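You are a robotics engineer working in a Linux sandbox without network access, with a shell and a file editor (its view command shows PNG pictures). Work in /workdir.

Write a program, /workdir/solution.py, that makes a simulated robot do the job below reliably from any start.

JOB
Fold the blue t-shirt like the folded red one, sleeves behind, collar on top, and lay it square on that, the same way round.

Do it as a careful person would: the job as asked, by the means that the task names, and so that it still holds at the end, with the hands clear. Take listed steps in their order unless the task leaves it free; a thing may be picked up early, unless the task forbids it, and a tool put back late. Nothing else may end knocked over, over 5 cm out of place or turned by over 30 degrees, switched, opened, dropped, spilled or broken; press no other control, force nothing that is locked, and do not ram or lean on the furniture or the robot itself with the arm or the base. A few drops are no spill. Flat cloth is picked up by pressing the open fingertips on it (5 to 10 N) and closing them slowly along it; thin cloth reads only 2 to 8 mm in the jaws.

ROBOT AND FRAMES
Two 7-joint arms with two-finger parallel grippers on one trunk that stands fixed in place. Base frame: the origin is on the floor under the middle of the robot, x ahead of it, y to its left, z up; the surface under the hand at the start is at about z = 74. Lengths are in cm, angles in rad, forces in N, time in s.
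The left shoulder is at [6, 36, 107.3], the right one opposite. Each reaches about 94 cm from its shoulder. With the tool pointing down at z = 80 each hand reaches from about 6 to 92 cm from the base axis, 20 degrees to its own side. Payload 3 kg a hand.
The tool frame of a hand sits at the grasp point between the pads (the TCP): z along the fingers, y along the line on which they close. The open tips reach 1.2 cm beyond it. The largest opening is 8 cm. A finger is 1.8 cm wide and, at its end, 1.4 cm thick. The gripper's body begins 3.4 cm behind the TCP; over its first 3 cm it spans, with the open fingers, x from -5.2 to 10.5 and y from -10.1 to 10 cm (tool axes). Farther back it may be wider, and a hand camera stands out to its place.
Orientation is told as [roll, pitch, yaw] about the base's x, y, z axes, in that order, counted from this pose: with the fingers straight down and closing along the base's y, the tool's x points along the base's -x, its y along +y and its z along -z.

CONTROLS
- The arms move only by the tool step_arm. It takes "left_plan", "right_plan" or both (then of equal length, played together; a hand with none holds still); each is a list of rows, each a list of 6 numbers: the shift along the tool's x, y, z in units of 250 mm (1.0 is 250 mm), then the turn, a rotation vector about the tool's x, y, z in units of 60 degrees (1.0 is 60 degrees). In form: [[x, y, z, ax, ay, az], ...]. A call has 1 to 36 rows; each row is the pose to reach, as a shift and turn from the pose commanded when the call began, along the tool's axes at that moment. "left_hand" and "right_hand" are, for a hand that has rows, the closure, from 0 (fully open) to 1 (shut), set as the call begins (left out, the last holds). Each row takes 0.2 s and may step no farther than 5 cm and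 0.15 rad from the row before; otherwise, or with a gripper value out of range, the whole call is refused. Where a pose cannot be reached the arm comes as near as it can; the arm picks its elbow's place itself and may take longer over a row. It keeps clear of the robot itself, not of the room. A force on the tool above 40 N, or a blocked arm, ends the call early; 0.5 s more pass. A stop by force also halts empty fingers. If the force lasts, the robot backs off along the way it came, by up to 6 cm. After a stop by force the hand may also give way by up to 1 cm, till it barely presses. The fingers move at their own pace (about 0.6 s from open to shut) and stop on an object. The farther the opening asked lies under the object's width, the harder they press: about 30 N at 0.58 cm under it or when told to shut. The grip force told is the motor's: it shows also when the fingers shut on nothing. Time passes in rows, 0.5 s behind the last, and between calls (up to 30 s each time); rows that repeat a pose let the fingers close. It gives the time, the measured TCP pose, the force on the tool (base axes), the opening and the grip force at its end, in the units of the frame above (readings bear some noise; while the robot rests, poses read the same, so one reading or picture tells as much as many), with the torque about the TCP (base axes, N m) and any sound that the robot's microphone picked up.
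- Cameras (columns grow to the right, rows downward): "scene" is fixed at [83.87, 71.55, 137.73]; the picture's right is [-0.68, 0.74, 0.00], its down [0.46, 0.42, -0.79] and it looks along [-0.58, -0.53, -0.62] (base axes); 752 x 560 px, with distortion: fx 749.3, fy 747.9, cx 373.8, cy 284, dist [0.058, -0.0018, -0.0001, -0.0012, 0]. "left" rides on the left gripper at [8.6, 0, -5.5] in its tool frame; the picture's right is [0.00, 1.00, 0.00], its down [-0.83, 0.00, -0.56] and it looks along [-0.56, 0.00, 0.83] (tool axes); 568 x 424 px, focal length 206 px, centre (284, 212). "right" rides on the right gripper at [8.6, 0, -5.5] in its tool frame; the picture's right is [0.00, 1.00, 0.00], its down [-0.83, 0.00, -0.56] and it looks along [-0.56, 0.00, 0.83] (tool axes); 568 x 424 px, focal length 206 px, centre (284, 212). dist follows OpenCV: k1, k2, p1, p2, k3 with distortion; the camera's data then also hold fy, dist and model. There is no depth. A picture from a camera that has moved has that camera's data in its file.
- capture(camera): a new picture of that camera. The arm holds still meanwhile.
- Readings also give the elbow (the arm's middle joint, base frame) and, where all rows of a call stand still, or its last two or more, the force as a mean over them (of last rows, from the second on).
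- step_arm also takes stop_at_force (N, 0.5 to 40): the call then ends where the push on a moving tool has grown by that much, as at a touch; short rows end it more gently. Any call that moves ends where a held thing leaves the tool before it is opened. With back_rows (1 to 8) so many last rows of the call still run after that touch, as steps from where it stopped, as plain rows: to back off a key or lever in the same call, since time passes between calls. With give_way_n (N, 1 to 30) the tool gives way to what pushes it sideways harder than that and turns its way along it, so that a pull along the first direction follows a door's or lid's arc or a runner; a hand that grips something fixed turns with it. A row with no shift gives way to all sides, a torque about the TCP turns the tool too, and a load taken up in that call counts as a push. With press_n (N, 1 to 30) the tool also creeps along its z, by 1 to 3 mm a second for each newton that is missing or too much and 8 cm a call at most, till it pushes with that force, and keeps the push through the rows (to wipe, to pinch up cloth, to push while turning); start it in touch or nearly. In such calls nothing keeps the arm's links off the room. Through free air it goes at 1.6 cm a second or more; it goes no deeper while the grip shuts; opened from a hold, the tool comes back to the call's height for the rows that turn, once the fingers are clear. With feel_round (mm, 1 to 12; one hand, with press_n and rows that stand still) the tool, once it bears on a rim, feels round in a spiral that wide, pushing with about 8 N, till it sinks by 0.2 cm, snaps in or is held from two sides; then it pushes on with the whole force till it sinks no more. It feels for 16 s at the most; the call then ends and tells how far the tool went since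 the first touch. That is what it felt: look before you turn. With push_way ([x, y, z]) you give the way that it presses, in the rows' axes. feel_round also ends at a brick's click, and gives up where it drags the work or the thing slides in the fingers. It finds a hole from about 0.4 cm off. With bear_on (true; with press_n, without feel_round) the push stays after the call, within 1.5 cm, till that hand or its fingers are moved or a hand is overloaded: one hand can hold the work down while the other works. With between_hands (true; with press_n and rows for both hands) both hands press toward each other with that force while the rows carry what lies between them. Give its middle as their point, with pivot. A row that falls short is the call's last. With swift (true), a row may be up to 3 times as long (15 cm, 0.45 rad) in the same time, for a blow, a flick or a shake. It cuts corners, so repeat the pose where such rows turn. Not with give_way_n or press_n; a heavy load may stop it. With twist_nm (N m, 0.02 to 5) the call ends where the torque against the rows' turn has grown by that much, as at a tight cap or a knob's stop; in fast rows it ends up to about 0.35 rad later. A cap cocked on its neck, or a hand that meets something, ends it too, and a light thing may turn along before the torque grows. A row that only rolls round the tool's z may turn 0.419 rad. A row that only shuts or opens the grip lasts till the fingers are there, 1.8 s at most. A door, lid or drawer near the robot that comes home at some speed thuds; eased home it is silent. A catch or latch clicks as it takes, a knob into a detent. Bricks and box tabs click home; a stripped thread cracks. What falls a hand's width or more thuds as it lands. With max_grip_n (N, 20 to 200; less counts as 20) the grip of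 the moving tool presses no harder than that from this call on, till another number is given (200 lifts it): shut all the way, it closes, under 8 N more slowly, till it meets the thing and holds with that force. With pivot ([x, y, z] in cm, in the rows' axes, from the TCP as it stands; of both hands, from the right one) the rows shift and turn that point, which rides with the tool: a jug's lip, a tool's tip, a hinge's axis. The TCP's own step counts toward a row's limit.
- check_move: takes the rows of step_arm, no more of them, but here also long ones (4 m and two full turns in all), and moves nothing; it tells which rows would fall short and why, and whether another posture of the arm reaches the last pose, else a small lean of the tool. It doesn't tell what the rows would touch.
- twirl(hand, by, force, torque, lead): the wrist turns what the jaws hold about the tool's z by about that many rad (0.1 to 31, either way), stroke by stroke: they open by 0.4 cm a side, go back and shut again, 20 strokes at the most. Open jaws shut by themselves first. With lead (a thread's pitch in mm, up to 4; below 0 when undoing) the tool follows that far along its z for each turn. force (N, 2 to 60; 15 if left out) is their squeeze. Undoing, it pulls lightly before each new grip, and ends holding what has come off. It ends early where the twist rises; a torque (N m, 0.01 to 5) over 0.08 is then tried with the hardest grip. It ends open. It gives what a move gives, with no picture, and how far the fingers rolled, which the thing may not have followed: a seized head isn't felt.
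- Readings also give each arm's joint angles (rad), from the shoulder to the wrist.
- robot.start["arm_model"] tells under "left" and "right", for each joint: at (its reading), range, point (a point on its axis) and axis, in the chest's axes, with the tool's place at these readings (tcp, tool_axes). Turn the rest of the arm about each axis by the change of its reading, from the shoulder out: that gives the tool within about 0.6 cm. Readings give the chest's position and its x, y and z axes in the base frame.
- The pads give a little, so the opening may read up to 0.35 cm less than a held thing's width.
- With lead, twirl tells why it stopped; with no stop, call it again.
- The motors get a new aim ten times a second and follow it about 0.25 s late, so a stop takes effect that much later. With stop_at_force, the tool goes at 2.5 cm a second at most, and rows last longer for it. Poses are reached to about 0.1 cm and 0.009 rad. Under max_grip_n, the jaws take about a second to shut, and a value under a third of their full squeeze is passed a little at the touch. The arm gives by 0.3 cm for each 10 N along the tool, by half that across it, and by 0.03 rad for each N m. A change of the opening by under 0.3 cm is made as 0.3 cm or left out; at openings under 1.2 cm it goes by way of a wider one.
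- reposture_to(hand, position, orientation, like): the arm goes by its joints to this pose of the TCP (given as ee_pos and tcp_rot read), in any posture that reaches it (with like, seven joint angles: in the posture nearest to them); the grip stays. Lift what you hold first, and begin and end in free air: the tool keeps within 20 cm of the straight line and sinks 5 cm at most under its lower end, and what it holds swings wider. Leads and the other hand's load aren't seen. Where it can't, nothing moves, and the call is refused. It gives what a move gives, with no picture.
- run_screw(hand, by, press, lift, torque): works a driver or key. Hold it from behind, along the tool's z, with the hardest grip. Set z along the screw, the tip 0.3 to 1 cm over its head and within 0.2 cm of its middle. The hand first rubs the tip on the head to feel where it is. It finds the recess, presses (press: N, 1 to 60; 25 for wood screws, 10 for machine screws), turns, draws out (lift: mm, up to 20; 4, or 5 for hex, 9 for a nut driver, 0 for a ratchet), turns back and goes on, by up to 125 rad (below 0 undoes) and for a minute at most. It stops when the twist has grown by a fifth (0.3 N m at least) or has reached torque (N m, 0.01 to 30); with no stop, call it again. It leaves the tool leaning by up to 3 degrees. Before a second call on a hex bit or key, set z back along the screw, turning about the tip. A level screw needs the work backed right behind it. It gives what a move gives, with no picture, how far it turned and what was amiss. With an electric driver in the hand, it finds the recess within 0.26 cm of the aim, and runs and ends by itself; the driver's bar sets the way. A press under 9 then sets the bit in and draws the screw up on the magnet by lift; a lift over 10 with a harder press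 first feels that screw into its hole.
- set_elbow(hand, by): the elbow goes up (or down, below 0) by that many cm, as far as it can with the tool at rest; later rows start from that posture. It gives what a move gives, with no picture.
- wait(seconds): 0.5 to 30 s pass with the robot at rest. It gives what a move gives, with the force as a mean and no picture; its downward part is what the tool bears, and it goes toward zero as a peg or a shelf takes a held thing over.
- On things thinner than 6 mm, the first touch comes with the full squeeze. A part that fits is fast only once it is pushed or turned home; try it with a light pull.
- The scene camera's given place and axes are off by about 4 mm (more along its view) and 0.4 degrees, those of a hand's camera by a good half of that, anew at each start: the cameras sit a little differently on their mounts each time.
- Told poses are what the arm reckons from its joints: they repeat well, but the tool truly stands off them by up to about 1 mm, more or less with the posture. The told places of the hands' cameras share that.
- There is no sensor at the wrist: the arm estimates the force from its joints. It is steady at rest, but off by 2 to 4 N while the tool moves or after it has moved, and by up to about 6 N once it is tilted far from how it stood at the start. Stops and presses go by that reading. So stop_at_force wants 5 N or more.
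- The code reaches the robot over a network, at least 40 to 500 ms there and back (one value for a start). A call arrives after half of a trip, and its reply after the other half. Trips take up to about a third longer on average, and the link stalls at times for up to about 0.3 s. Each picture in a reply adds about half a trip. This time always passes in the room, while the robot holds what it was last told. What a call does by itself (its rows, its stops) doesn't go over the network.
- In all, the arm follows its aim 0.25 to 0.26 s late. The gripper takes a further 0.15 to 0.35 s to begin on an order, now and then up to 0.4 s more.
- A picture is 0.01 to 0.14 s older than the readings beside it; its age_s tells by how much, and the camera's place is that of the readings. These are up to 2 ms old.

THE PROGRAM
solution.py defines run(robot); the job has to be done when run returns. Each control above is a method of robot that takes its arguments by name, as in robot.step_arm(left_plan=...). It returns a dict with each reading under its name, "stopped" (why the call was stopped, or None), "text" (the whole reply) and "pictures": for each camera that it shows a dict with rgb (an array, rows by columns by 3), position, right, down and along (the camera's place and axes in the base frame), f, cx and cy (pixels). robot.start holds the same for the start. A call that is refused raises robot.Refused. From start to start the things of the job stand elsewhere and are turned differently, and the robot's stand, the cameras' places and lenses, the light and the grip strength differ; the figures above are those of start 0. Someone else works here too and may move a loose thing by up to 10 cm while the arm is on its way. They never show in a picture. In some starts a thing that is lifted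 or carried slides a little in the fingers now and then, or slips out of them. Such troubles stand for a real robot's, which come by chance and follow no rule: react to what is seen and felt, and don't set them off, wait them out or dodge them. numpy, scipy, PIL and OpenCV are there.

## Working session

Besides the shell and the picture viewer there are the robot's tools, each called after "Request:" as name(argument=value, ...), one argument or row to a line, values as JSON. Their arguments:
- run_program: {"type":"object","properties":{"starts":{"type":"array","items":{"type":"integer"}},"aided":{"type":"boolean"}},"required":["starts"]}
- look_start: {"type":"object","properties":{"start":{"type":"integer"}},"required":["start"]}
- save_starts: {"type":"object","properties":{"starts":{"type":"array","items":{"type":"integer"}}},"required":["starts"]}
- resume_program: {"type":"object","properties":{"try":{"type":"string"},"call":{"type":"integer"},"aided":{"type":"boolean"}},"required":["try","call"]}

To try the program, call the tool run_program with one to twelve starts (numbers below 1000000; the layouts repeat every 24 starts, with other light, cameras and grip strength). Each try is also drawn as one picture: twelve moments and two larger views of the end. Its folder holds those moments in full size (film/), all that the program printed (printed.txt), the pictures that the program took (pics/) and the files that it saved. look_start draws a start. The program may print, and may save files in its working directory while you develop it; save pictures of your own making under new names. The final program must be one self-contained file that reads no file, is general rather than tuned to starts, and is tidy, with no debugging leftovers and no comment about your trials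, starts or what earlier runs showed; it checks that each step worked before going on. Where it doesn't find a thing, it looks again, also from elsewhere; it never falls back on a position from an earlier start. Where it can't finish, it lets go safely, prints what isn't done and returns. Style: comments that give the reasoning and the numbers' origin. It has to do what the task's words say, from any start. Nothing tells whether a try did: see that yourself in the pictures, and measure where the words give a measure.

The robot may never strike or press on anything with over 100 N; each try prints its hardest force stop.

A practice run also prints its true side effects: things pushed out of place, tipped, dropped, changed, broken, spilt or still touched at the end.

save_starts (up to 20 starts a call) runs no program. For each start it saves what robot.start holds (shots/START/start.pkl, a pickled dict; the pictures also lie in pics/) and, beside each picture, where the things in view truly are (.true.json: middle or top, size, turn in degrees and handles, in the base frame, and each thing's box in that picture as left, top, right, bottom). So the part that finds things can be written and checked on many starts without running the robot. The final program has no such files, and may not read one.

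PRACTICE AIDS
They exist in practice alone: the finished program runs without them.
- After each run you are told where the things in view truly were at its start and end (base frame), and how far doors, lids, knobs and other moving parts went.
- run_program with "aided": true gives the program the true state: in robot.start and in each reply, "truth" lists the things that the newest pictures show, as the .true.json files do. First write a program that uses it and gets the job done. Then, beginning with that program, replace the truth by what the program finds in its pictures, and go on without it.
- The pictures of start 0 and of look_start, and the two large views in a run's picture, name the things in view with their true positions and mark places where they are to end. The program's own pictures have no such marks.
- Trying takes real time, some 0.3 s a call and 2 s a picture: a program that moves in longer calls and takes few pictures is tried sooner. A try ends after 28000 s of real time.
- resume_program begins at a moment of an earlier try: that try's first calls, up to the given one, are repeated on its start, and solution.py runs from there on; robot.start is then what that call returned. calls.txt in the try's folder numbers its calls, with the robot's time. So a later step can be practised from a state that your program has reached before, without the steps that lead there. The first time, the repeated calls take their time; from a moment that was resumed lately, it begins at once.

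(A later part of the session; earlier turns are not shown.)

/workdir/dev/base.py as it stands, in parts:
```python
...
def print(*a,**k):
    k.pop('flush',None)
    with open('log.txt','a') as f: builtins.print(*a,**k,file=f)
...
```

View /tmp/a.png

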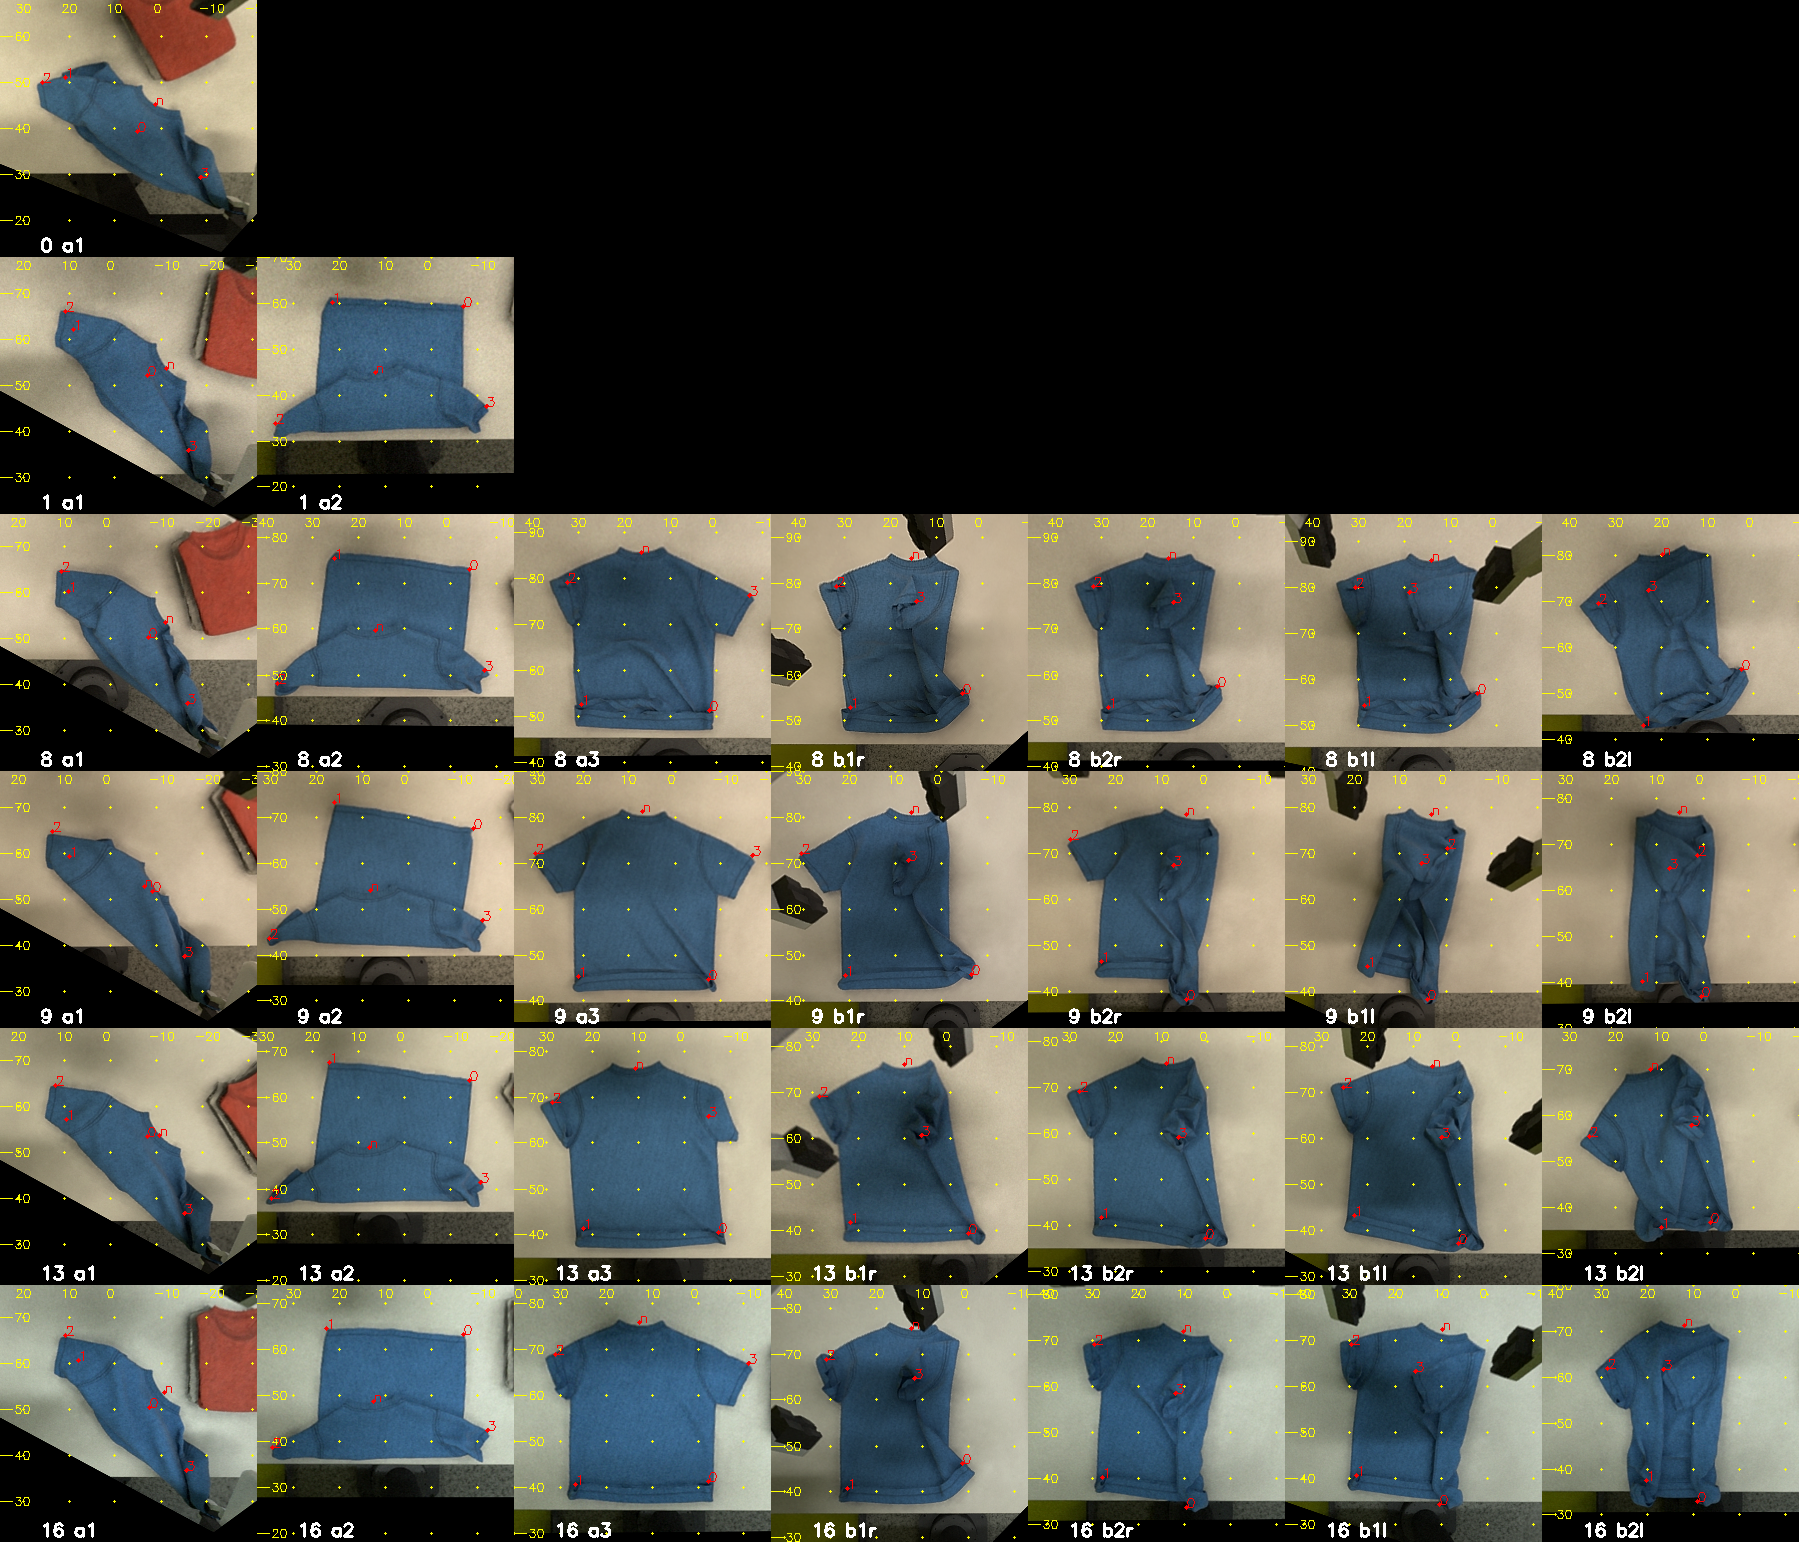

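View /tmp/b.png

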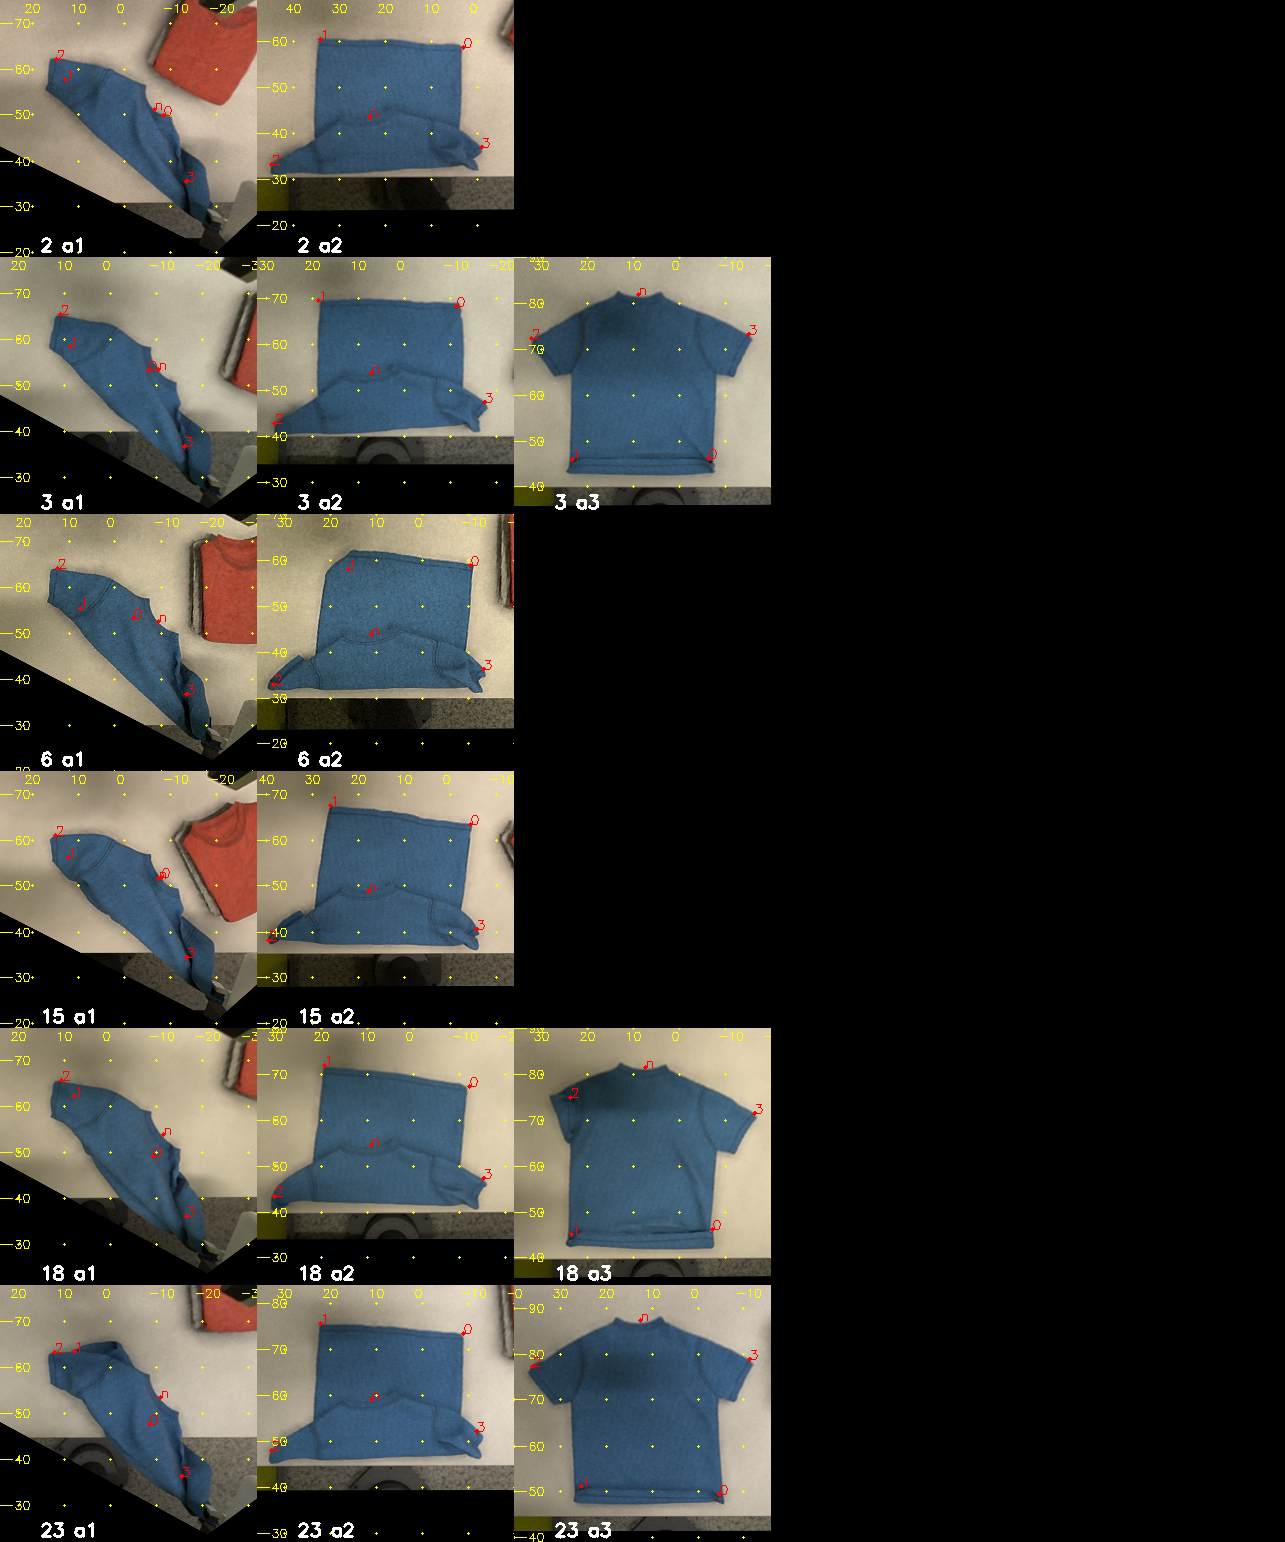

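```bash
cd /workdir; ls; ls dev runs | head -80; cat dev/arms.py
```

```text
dev
pics
runs
shots
solution.py
start0
dev:
__pycache__
arms.py
base.py
devtools.py
exp.py
fake.py
layouts.json
sheet.py
vis.py

runs:
002_start1
004_start0
005_start1
005_start14
005_start3
005_start9
006_start1
006_start10
006_start13
006_start14
006_start16
006_start17
006_start19
006_start20
006_start21
006_start3
006_start6
006_start9
007_start1
007_start10
007_start13
007_start14
007_start16
007_start17
007_start19
007_start20
007_start3
007_start4
007_start6
007_start9
008_start0
008_start1
008_start13
008_start15
008_start16
008_start18
008_start2
008_start23
008_start3
008_start6
008_start8
008_start9
import numpy as np, cv2
from scipy.spatial.transform import Rotation
HANDS = ("left", "right")
SIDE = {"left": 1.0, "right": -1.0}
OTHER = {"left": "right", "right": "left"}
SHOULDER = {"left": np.array([6.0, 36.0, 107.3]), "right": np.array([6.0, -36.0, 107.3])}
TABLE = 74.0
DOWN = np.diag([-1.0, 1.0, -1.0])
CAMERA = np.array([8.6, 0.0, -5.5])
BODY = np.array([[x, y, -3.4] for x, y in ((3, 10.1), (3, -10.1), (-3, 10.1), (-3, -10.1),
                                           (10.5, 2), (10.5, -2), (-5.2, 3), (-5.2, -3))])
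rad = np.radians
norm = np.linalg.norm

def unit(v):
    v = np.asarray(v, float)
    return v / max(norm(v), 1e-9)

def heading(v):
    return float(np.arctan2(v[1], v[0]))

def way(angle):
    return np.array([np.cos(angle), np.sin(angle)])

def across(v):
    return np.array([-v[1], v[0]])

def wrap(angle, near=0.0, period=2 * np.pi):
    return (angle - near + period / 2) % period - period / 2 + near

def pose(xy, z, yaw, lean=(0.0, 0.0)):
    return np.array([xy[0], xy[1], z, yaw, lean[0], lean[1]], float)

def axes(p):
    return (Rotation.from_rotvec([p[5], -p[4], 0]) * Rotation.from_rotvec([0, 0, p[3]])).as_matrix() @ DOWN

def outward(hand, xy):
    return unit(np.asarray(xy[:2]) - SHOULDER[hand][:2])

def reaches(hand, p, limit=70.3):
    z = axes(p)[:, 2]
    flange = p[:3] - 20.7 * z - SHOULDER[hand]
    along = flange @ z
    return np.hypot(norm(flange - along * z) - 8.8, along) < limit

def within_reach(hand, p):
    q = p.copy()
    while not reaches(hand, q) and norm(q[4:]) < rad(72):
        q[4:] += rad(1) * outward(hand, p)
    return q

def lowest(p):
    return p[2] + (BODY @ axes(p).T)[:, 2].min()

class Stopped(Exception):
    pass

class Arms:
    def __init__(self, robot):
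        self.robot, self.last = robot, robot.start
        if "left_ee_pos" not in self.last: self.last = robot.wait(seconds=.5)
        self.at = {h: pose((0, 0), 0, 0) for h in HANDS}
        self.read_poses(HANDS)

    def read_poses(self, hands):
        for h in hands:
            R = Rotation.from_euler("xyz", self.last[h + "_tcp_rot"]).as_matrix()
            f = -R[:, 2]
            lean = np.arccos(np.clip(-f[2], -1, 1)) * unit(f[:2])
            flat = Rotation.from_rotvec([lean[1], -lean[0], 0]).as_matrix().T @ R
            self.at[h] = np.array([*self.last[h + "_ee_pos"], wrap(heading(flat[:, 0]), self.at[h][3]), *lean])

    def width(self, hand):
        return self.last[hand + "_width"]

    def go(self, speed=22.0, opening=None, rest=0, **named):
        ways = {h: np.atleast_2d(named.pop(h)) for h in HANDS if h in named}
        swift = speed > 24.0
        step, turn = speed * 0.2, (0.36 if swift else 0.14)
        rows = {h: [self.at[h]] for h in ways}
        for k in range(max(len(w) for w in ways.values())):
            ends = {h: (rows[h][-1], within_reach(h, w[min(k, len(w) - 1)])) for h, w in ways.items()}
            n = max(max(norm(b[:3] - a[:3]) / step, 1.03 * norm(b[3:] - a[3:]) / turn) for a, b in ends.values())
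            n = max(1, int(np.ceil(n - 1e-6)))
            while True:
                leg = {h: [a] + [within_reach(h, a + (b - a) * i / n) for i in range(1, n + 1)] for h, (a, b) in ends.items()}
                if all(Rotation.from_matrix(axes(p).T @ axes(q)).magnitude() < turn + 0.005
                       for l in leg.values() for p, q in zip(l, l[1:])) or n > 60:
                    break
                n += 1
            for h in ways:
                rows[h] += leg[h][1:]
        rows = {h: r[1:] + [r[-1]] * rest for h, r in rows.items()}
        if swift:
            named["swift"] = True
        for h, w in (opening or {}).items():
            named[h + "_hand"] = 1.0 - w / 8.0
        for i in range(0, len(next(iter(rows.values()))), 36):
            plans = {}
            for h, r in rows.items():
                R = axes(self.at[h])
                plans[h + "_plan"] = [[*map(float, R.T @ (p[:3] - self.at[h][:3]) / 25.0),
                                       *map(float, Rotation.from_matrix(R.T @ axes(p)).as_rotvec() / rad(60))]
                                      for p in r[i:i + 36]]
            self.last = self.robot.step_arm(**plans, **named)
            for h, r in rows.items():
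                self.at[h] = r[i:i + 36][-1].copy()
            miss = max(norm(self.at[h][:3] - self.last[h + "_ee_pos"]) for h in rows)
            why = self.last["stopped"]
            if why or miss > 1.0 or "press_n" in named:
                want = {h: self.at[h].round(1) for h in rows}
                self.read_poses(rows)
                if why and "as was asked" in why:
                    return True
                if why or ("press_n" not in named and miss > 2.0):
                    raise Stopped((why or "the arm fell short") + str(want))
        return False

    def moved(self, hand, dx=0.0, dy=0.0, dz=0.0):
        return self.at[hand] + [dx, dy, dz, 0, 0, 0]
```

```bash
cd /workdir; cat dev/exp.py; cat dev/devtools.py dev/vis.py dev/sheet.py; cat solution.py
```

```text
from arms import *
from devtools import *
def view(hand,c,dist=50,yaw=None):
    yaw=heading(outward(hand,c)) if yaw is None else yaw
    for lean in range(-18,50,2):
        p=pose(c,TABLE,yaw,rad(lean)*way(yaw)); a=rad(lean+18)
        eye=np.array([*(np.asarray(c)-dist*np.sin(a)*way(yaw)),TABLE+dist*np.cos(a)])
        p[:3]=eye-axes(p)@CAMERA
        if reaches(hand,p,69): break
    return p
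def park(h,e=40): return pose((42,SIDE[h]*36),106,0)
def grasp(hand,xy,closing,near=None,lean=0):
    az=heading(outward(hand,xy))
    yaw=wrap(heading(closing)-np.pi/2,az if near is None else near,np.pi)
    s=np.sign(way(yaw)@outward(hand,xy))
    for t in range(lean,46):
        p=pose(xy,TABLE+1.9,yaw,s*rad(t)*way(yaw))
        if reaches(hand,p) or lowest(p)<TABLE+.8: break
    return p
def up(p,dz): return p+[0,0,dz,0,0,0]
def pinch(A,w=4.4,dz=0,**t):
    A.go(**{h:up(p,10) for h,p in t.items()},speed=45,opening={h:w for h in t})
    A.go(**{h:up(p,dz) for h,p in t.items()})
    A.go(**{h:A.at[h] for h in t},rest=3,press_n=6); info(A,'down')
    A.go(**{h:A.at[h] for h in t},opening={h:0 for h in t}); info(A,'closed')
def spread(A,e,yc,hang,yaws,final_lean=0):
    d=norm(A.at['left'][:2]-A.at['right'][:2])-1
    def both(X,Z,lean=0): return {h:pose((X,yc+SIDE[h]*d/2),Z,yaws[h],(rad(lean),0)) for h in HANDS}
    def path(pts): 
        w=[both(*k) for k in pts]; return {h:[k[h] for k in w] for h in HANDS}
    x0=max(e+12,50); top=TABLE+hang+6
    w=both(x0,top)
    A.go(**{h:[up(A.at[h],12),w[h]] for h in HANDS}); info(A,'up')
    A.go(left=A.moved('left',dy=7),right=A.moved('right',dy=-7),stop_at_force=5)
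    d=A.at['left'][1]-A.at['right'][1]-1.5; info(A,'stretched'); log('span',d)
    far=min(e+hang+5,86)
    A.go(**path([(far,top-3),(far-.25*hang,TABLE+.72*hang),(e+.5*hang,TABLE+.42*hang),(e+10,TABLE+8,final_lean/2),(e+4,TABLE+3.3,final_lean)]),speed=70); info(A,'laid')
def let_go(A,back,w=4):
    # back: hand -> xy vector
    A.go(**{h:[A.at[h],A.at[h],A.moved(h,*(.5*b)),A.moved(h,*b),A.moved(h,*(1.3*b),3),A.moved(h,*(1.3*b),7),A.moved(h,*(1.3*b),11)] for h,b in back.items()},opening={h:w for h in back})
def pile_edge(L):
    a=rad(L['yaw']); return L['pile'][1]+11.5*abs(np.sin(a))+9.5*abs(np.cos(a))+1
def unfold(A,robot,v):
    L=layout(); e=L['edge']; yc=max(pile_edge(L)+27,8)
    H,a=heapframe(blue(robot.start))
    g=grasp('right',H(0,-10),way(a+np.pi/2))
    A.go(left=pose((40,max(38,yc+12)),110,0),right=up(g,22),speed=45)
    pinch(A,dz=.8,right=g)
    S=SHOULDER['right'][:2]; pa=rad(L['yaw'])
    az=max([rad(36)]+[heading(q-S)+10/norm(q-S) for q in [np.array(L['pile'][:2])+k*11.5*way(pa)+9.5*across(way(pa)) for k in(-1,1)]])
    Q=lambda r,z:pose(S+r*way(az),z,az+rad(30))
    A.go(right=[up(A.at['right'],16),Q(74,122)],rest=1); info(A,'hang')
    A.go(right=[Q(84,121),Q(80,114),Q(64,98),Q(48,87),Q(37,85)],speed=20)
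    A.go(left=view('left',S+70*way(az),40),speed=45)
    t=snap(robot,'left','a1')
    q=np.array(t['own_corners'][2][:2]); q=q+2*unit(A.at['right'][:2]-q)
    pinch(A,dz=.5,left=grasp('left',q,way(az)))
    spread(A,e,min(yc,L['wall']-38),32,dict(left=rad(-30),right=rad(50)))
    let_go(A,{h:np.array([-1.,0]) for h in HANDS})
    A.go(left=view('left',(e+20,yc),48,0),right=park('right'),speed=45,opening=dict(left=8,right=8))
    t=snap(robot,'left','a2')
    C=np.array(t['own_corners'])[:2,:2]; C=C[np.argsort(-C[:,1])]
    u=unit(C[0]-C[1]); n=across(u)  # n points to the robot
    g={}
    for h,c in zip(HANDS,C):
        inward=-SIDE[h]*u
        closing=[inward,unit(inward+n)][v%2]
        g[h]=grasp(h,c+[1.3*inward+1.3*n,1.2*unit(inward+n)][v%2],closing)
    pinch(A,w=4,**g)
    spread(A,e,yc,42,dict(left=A.at['left'][3],right=A.at['right'][3]),20)
    let_go(A,{h:np.array([-2.,SIDE[h]*1.]) for h in HANDS})
    A.go(left=view('left',(e+22,yc),48,0),right=park('right'),speed=45,opening=dict(left=8,right=8))
    t=snap(robot,'left','a3'); log(t); info(A,'flat')
    return t
def shirt_frame(t):
    C=np.array(t['own_corners'])[:,:2]; neck=np.array(t['neck'][:2]); hem=C[:2].mean(0); top=C[2:].mean(0)
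    u=unit(top-hem); o=(top+10*u+neck+1*u)/2
    return lambda s,v:o-s*u+v*across(u), u
def flip(A,g,ends,peak,lean,near=None):
    ways={}
    for h in g:
        a=A.at[h]; d=ends[h]-a[:2]; r=norm(d)/2; z1=TABLE+3.0
        b=pose(ends[h],z1,a[3],a[4:]-rad(lean)*unit(d)); b=within_reach(h,b); b[2]+=max(0,TABLE+1.2-lowest(b))
        ways[h]=[]
        for k in range(1,7):
            f=(1-np.cos(np.pi*k/6))/2*.5+.5*k/6; p=a+(b-a)*f; p[2]+=peak*r*np.sin(np.pi*k/6); ways[h].append(p)
    A.go(**ways,speed=20,rest=1); info(A,'folded')
def side_folds(A,robot,t,v):
    P,u=shirt_frame(t); l=across(u); F=9.0
    for sgn,name in ((-1,'r'),(1,'l')):
        sl=(14.2,20.3); hm=(40.5,14.2)
        cuff=sgn*l*.86-u*.5
        es=P(sl[0],sgn*(2*F-sl[1])); eh=P(hm[0],sgn*(2*F-hm[1]))
        far='left' if sgn>0 else 'right'; near=OTHER[far]
        if v>=2:
            g={far:grasp(far,P(sl[0],sgn*sl[1]),l),near:grasp(near,P(hm[0],sgn*hm[1]),unit(u-sgn*l),lean=20)}
            pinch(A,w=4,**g); flip(A,g,{far:es,near:eh},.75,10)
            let_go(A,{h:-sgn*l*1.5 for h in g})
        else:
            h=far
            A.go(**{OTHER[h]:park(OTHER[h])},speed=45)
            g={h:grasp(h,P(sl[0],sgn*sl[1]),l)}
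            pinch(A,w=4,**g); flip(A,g,{h:es},.75,20); let_go(A,{h:-sgn*l*1.5})
            A.go(**{h:view(h,P(30,sgn*8),36)},speed=45,opening={h:8}); t=snap(robot,h,'b1'+name)
            C=np.array(t['own_corners'])[:2]; c=C[np.argmax(sgn*C[:,1])]; vv=(c[:2]-P(0,0))@l*sgn; log('corner at',vv,c)
            if vv>8:
                g={h:grasp(h,c[:2]+1.5*u-sgn*l*1.2,unit(u-sgn*l))}
                pinch(A,w=4,**g); flip(A,g,{h:eh},.75,10); let_go(A,{h:-sgn*l*1.5})
        A.go(left=view('left',P(22,0),44,0),right=park('right'),speed=45,opening=dict(left=8,right=8))
        t=snap(robot,'left','b2'+name); log(t)
import json,os,re,builtins,pickle,time,numpy as np
def startno(): return int(re.search(r'start(\d+)',os.getcwd()).group(1))
def layout(): return json.load(open('/workdir/dev/layouts.json'))[startno()%24]
def log(*a):
    with open('log.txt','a') as f: builtins.print(*[np.round(x,1).tolist() if isinstance(x,np.ndarray) else (round(float(x),2) if isinstance(x,(float,np.floating)) else x) for x in a],file=f)
def info(A,tag):
    l=A.last
    log(tag,'t=%.1f'%l['clock'],*['%s p%s f%s w%.2f e%s'%(h[0].upper(),np.round(l[h+'_ee_pos'],1).tolist(),l[h+'_ft_force'],l[h+'_width'],np.round(l[h+'_elbow']).astype(int).tolist()) for h in('left','right')])
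def blue(r):
    for t in (r.get('truth') or []):
        if t['name'].startswith('blue'): return t
def snap(robot,c,name):
    r=robot.capture(camera=c); p=r['pictures'][c]
    pickle.dump(dict(p,truth=r.get('truth')),open(f'{name}.pkl','wb'))
    return blue(r)
def heapframe(t):
    c=np.array(t['centre'][:2]); d=np.array(t['own_corners'][2])-t['own_corners'][3]; a=np.arctan2(d[1],d[0])-np.arctan2(12.7,-5.2)
    R=np.array([[np.cos(a),-np.sin(a)],[np.sin(a),np.cos(a)]])
    return (lambda x,y: c+R@[x,y]),a
import numpy as np, cv2
def project(p, P):
    P=np.asarray(P,float); d=P-np.asarray(p['position'])
    x=d@np.asarray(p['right']); y=d@np.asarray(p['down']); z=d@np.asarray(p['along'])
    zz=np.where(z>1e-3,z,1e-3)
    x=x/zz;y=y/zz
    if 'dist' in p:
        k1,k2,p1,p2,k3=p['dist']; r2=np.minimum(x*x+y*y,4)
        g=1+k1*r2+k2*r2**2+k3*r2**3
        x,y=x*g+2*p1*x*y+p2*(r2+2*x*x), y*g+p1*(r2+2*y*y)+2*p2*x*y
    u=p['f']*x+p['cx']; v=p.get('fy',p['f'])*y+p['cy']
    return np.stack([np.where(z>1e-3,u,-1e4),v],-1)
def ortho(p,z=74.,x0=10,x1=110,y0=-80,y1=90,s=5):
    # picture rows: x from far (top) to near; cols: y from left to right
    xs=x1-(np.arange(int((x1-x0)*s))+.5)/s; ys=y1-(np.arange(int((y1-y0)*s))+.5)/s
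    X,Y=np.meshgrid(xs,ys,indexing='ij')
    uv=project(p,np.stack([X,Y,np.full_like(X,z)],-1)).astype(np.float32)
    return cv2.remap(p['rgb'],uv[...,0],uv[...,1],cv2.INTER_CUBIC)
def grid(im,x0=10,x1=110,y0=-80,y1=90,s=5,step=10):
    im=im.copy()
    for x in range(int(np.ceil(x0/step))*step,int(x1)+1,step):
        r=int((x1-x)*s); cv2.line(im,(0,r),(12,r),(255,255,0),1); cv2.putText(im,str(x),(14,r+4),0,.4,(255,255,0),1)
        for y in range(int(np.ceil(y0/step))*step,int(y1)+1,step):
            cv2.circle(im,(int((y1-y)*s),r),1,(255,255,0),-1)
    for y in range(int(np.ceil(y0/step))*step,int(y1)+1,step):
        c=int((y1-y)*s); cv2.putText(im,str(y),(c-8,12),0,.4,(255,255,0),1)
    return im
import sys,glob,pickle,re; sys.path.insert(0,'/workdir/dev')
from vis import *
def sheet(run,names,S=5,half=32,cols=4,z=74.6,out='/tmp/a.png',only=None):
    ims=[]
    for d in sorted(glob.glob(f'/workdir/runs/{run}_*'),key=lambda d:int(re.search(r'start(\d+)',d).group(1))):
        n=re.search(r'start(\d+)',d).group(1)
        if only and int(n) not in only: continue
        for name in names:
            try: p=pickle.load(open(f'{d}/{name}.pkl','rb'))
            except Exception: ims.append(np.zeros((int(2*half*S),)*2+(3,),np.uint8)); continue
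            t=[t for t in p.get('truth') or [] if t['name'].startswith('blue')]
            c=t[0]['centre'] if t else p.get('centre',[55,20])
            c=np.round(c); kw=dict(x0=c[0]-half,x1=c[0]+half,y0=c[1]-half,y1=c[1]+half,s=S)
            im=ortho(p,z,**kw); g=170/np.percentile(im[im.sum(2)>0],80) if im.any() else 1
            im=grid(np.clip(im*g,0,255).astype(np.uint8),**kw)
            if t:
                for k,P in enumerate(t[0]['own_corners']+[t[0]['neck']]):
                    q=(int((kw['y1']-P[1])*S),int((kw['x1']-P[0])*S)); cv2.circle(im,q,2,(255,0,0),-1); cv2.putText(im,'0123n'[k],q,0,.45,(255,0,0),1)
            cv2.putText(im,f'{n} {name}',(40,im.shape[0]-6),0,.6,(255,255,255),2)
            ims.append(im)
    while len(ims)%cols: ims.append(np.zeros_like(ims[0]))
    cv2.imwrite(out,np.vstack([np.hstack(ims[i:i+cols]) for i in range(0,len(ims),cols)])[...,::-1])
if __name__=='__main__':
    sheet(sys.argv[1],sys.argv[2].split(','),**eval('dict(%s)'%(sys.argv[3] if len(sys.argv)>3 else '')))
import sys; sys.path.insert(0,'/workdir/dev')
from exp import *
def run(robot):
    A=Arms(robot); v=startno()%4
    try:
        t=unfold(A,robot,v)
        side_folds(A,robot,t,v)
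    except Stopped as e:
        log('STOP',e); info(A,'at stop')
```

```bash
cd /workdir; python3 dev/sheet.py 008 a1,a2,a3 "cols=6,S=4,half=32,only=[1,2,3,6,9,13]"; cat shots/0/pics/*scene*.true.json | head -60; cat dev/fake.py | head -70
```

```text
{"time_s": 0.0, "things": [{"name": "blue t-shirt", "centre": [57.7, 33.6, 76.8], "corners": [[49.2, 38.7, 74.7], [55.8, 22.6, 75.2], [66.0, 26.1, 74.1], [59.2, 45.2, 76.3]], "top_z": 81.1, "own_corners": [[53.0, 31.4, 74.2], [56.1, 36.7, 74.2], [52.7, 39.4, 75.0], [57.9, 26.7, 74.1]], "lies_open": 0.2, "neck": [63.9, 34.5, 75.5], "box": [161, 410, 376, 571]}, {"name": "folded red t-shirt", "centre": [63.0, -2.3, 77.1], "size": [18.9, 22.9, 2.1], "yaw": -63.0, "tilt": 0, "foot_top_z": [76.1, 78.2], "box": [-14, 278, 150, 422]}, {"name": "folded cream t-shirt", "centre": [63.7, -1.9, 75.0], "size": [18.9, 22.9, 2.1], "yaw": -65.0, "tilt": 0, "foot_top_z": [73.8, 76.2], "box": [-14, 312, 157, 441]}]}# A kinematic stand-in that only checks the rows' limits and logs the path.
import numpy as np,pickle,json,sys,os
from scipy.spatial.transform import Rotation as Rot
DOWN=np.diag([-1.,1,-1])
class Fake:
    class Refused(Exception): pass
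    def __init__(s,n,truths):
        s.start=pickle.load(open(f'/workdir/shots/{n}/start.pkl','rb')); s.start['truth']=json.load(open(f'/workdir/shots/{n}/pics/000_left.true.json'))['things']
        s.st={k:v for k,v in s.start.items()}; s.truths=truths
    def step_arm(s,**k):
        n=0
        for h in('left','right'):
            if h+'_plan' in k:
                rows=np.array(k[h+'_plan']); n=len(rows); assert 1<=n<=36
                m=3 if k.get('swift') else 1; prev=np.zeros(6)
                for r in rows:
                    assert np.linalg.norm(r[:3]-prev[:3])*25<=5*m+1e-6
                    assert (Rot.from_rotvec(prev[3:]*np.pi/3).inv()*Rot.from_rotvec(r[3:]*np.pi/3)).magnitude()<=.15*m+1e-6
                    prev=r
                if 'stop_at_force' in k: prev=prev*.2
                R=Rot.from_euler('xyz',s.st[h+'_tcp_rot']).as_matrix()@DOWN
                s.st[h+'_ee_pos']=(np.array(s.st[h+'_ee_pos'])+R@prev[:3]*25).tolist()
                s.st[h+'_tcp_rot']=Rot.from_matrix(R@Rot.from_rotvec(prev[3:]*np.pi/3).as_matrix()@DOWN).as_euler('xyz').tolist()
            if h+'_hand' in k: s.st[h+'_width']=max(.4,8*(1-k[h+'_hand']))
        s.st['clock']+=.2*n+.7; s.st['stopped']='as was asked' if 'stop_at_force' in k else None
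        return dict(s.st)
    def capture(s,camera):
        return dict(s.st,truth=[dict(s.truths.pop(0) if len(s.truths)>1 else s.truths[0],name='blue')])
```

View /workdir/start0/pics/000_scene.png

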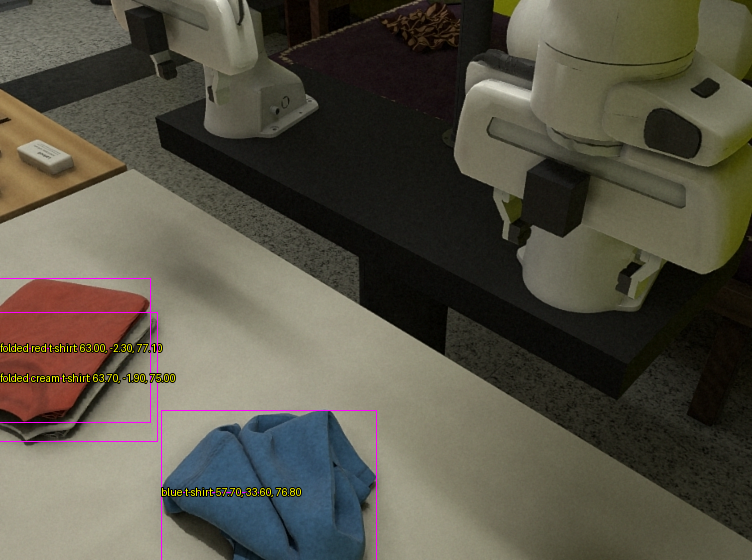

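View /tmp/a.png

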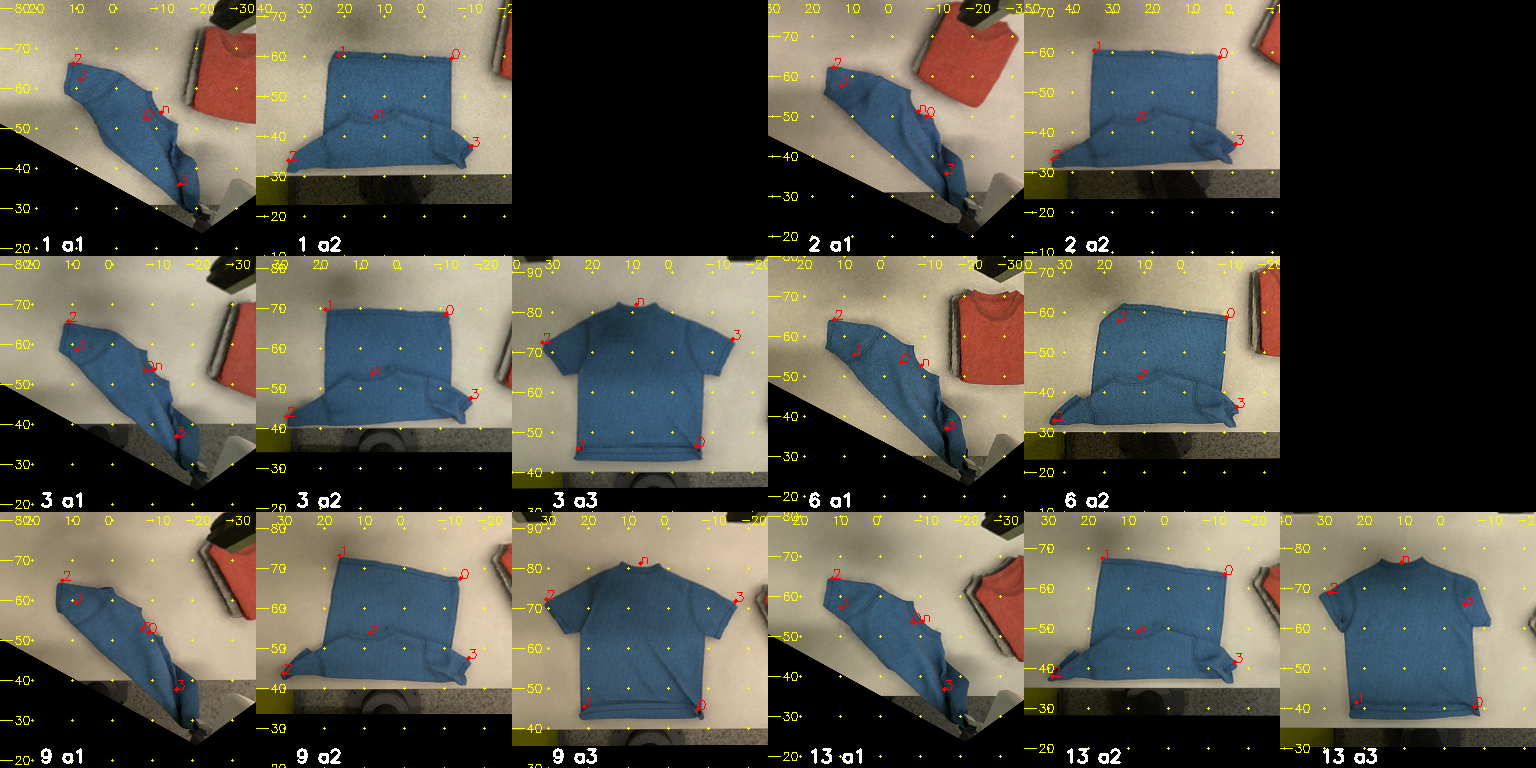

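```bash
cd /workdir; python3 dev/sheet.py 007 a1,a2,a3 "cols=6,S=4,half=32,only=[1,3,4,9,14,20]"; python3 - <<'E'
import json
for i,L in enumerate(json.load(open('/workdir/dev/layouts.json'))): print(i,L)
E
cat runs/008_start3/calls.txt | cut -c1-110 | head -60
```

```text
0 {'edge': 30, 'wall': 84, 'pile': [63.0, -2.3, 77.1], 'yaw': 27.0, 'blue': [57.7, 33.6, 76.8]}
1 {'edge': 30, 'wall': 64, 'pile': [63.4, -27.6, 77.1], 'yaw': -13.0, 'blue': [60.5, 14.6, 76.8]}
2 {'edge': 30, 'wall': 64, 'pile': [65.1, -17.5, 77.1], 'yaw': -29.0, 'blue': [61.5, 13.4, 76.8]}
3 {'edge': 40, 'wall': 54, 'pile': [58.6, -35.4, 77.1], 'yaw': -19.0, 'blue': [63.0, 0.7, 76.8]}
4 {'edge': 40, 'wall': 54, 'pile': [60.8, -30.1, 77.1], 'yaw': 22.0, 'blue': [68.9, -3.3, 76.8]}
5 {'edge': 40, 'wall': 59, 'pile': [73.7, -31.2, 77.1], 'yaw': 2.0, 'blue': [69.5, 9.6, 76.8]}
6 {'edge': 30, 'wall': 54, 'pile': [59.9, -25.6, 77.1], 'yaw': -1.0, 'blue': [60.2, 5.6, 76.8]}
7 {'edge': 40, 'wall': 54, 'pile': [65.9, -38.1, 77.1], 'yaw': 2.0, 'blue': [66.7, -0.3, 76.8]}
8 {'edge': 45, 'wall': 69, 'pile': [63.1, -24.1, 77.1], 'yaw': 15.0, 'blue': [68.9, 18.3, 76.8]}
9 {'edge': 40, 'wall': 54, 'pile': [68.3, -34.3, 77.1], 'yaw': 26.0, 'blue': [65.0, 3.7, 76.8]}
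10 {'edge': 35, 'wall': 59, 'pile': [53.5, -25.6, 77.1], 'yaw': 27.0, 'blue': [66.2, 1.9, 76.8]}
11 {'edge': 40, 'wall': 54, 'pile': [64.7, -31.8, 77.1], 'yaw': -26.0, 'blue': [64.8, 3.3, 76.8]}
12 {'edge': 40, 'wall': 54, 'pile': [74.7, -28.1, 77.1], 'yaw': -23.0, 'blue': [66.1, -3.4, 76.8]}
13 {'edge': 35, 'wall': 54, 'pile': [57.7, -33.5, 77.1], 'yaw': 31.0, 'blue': [68.0, 6.3, 76.8]}
14 {'edge': 40, 'wall': 54, 'pile': [74.1, -27.8, 77.1], 'yaw': 8.0, 'blue': [63.8, 2.0, 76.8]}
15 {'edge': 35, 'wall': 59, 'pile': [55.9, -23.1, 77.1], 'yaw': 26.0, 'blue': [66.2, 9.2, 76.8]}
16 {'edge': 35, 'wall': 59, 'pile': [61.4, -25.4, 77.1], 'yaw': -1.0, 'blue': [56.6, 3.8, 76.8]}
17 {'edge': 30, 'wall': 54, 'pile': [57.1, -27.9, 77.1], 'yaw': 0.0, 'blue': [56.9, -2.7, 76.8]}
18 {'edge': 40, 'wall': 54, 'pile': [71.6, -36.1, 77.1], 'yaw': -13.0, 'blue': [68.0, 3.1, 76.8]}
19 {'edge': 30, 'wall': 54, 'pile': [49.9, -36.1, 77.1], 'yaw': 11.0, 'blue': [60.0, -2.8, 76.8]}
20 {'edge': 40, 'wall': 54, 'pile': [74.9, -25.9, 77.1], 'yaw': -4.0, 'blue': [67.3, 4.5, 76.8]}
21 {'edge': 35, 'wall': 59, 'pile': [69.5, -20.1, 77.1], 'yaw': -20.0, 'blue': [64.7, 4.1, 76.8]}
22 {'edge': 35, 'wall': 54, 'pile': [50.1, -32.8, 77.1], 'yaw': 1.0, 'blue': [61.9, -2.4, 76.8]}
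23 {'edge': 45, 'wall': 59, 'pile': [78.7, -26.4, 77.1], 'yaw': 3.0, 'blue': [72.4, 11.4, 76.8]}
1 1.3 s step_arm
2 2.9 s step_arm
3 4.4 s step_arm
4 6.0 s step_arm
5 7.3 s step_arm
6 10.7 s step_arm
7 15.6 s step_arm
8 17.6 s step_arm
9 17.8 s capture
10 19.5 s step_arm
11 20.9 s step_arm
12 22.4 s step_arm
13 28.1 s step_arm
14 31.2 s step_arm
15 34.0 s step_arm
16 37.0 s step_arm
17 39.7 s step_arm
18 42.5 s step_arm
19 42.7 s capture
20 45.4 s step_arm
21 47.5 s step_arm
22 49.1 s step_arm
23 50.4 s step_arm
24 54.3 s step_arm
25 56.2 s step_arm
26 60.6 s step_arm
27 65.3 s step_arm
28 67.7 s step_arm
29 67.9 s capture
30 70.7 s step_arm
31 72.8 s step_arm
32 74.4 s step_arm
33 75.9 s step_arm
34 81.0 s step_arm
35 83.8 s step_arm
36 85.0 s step_arm
```

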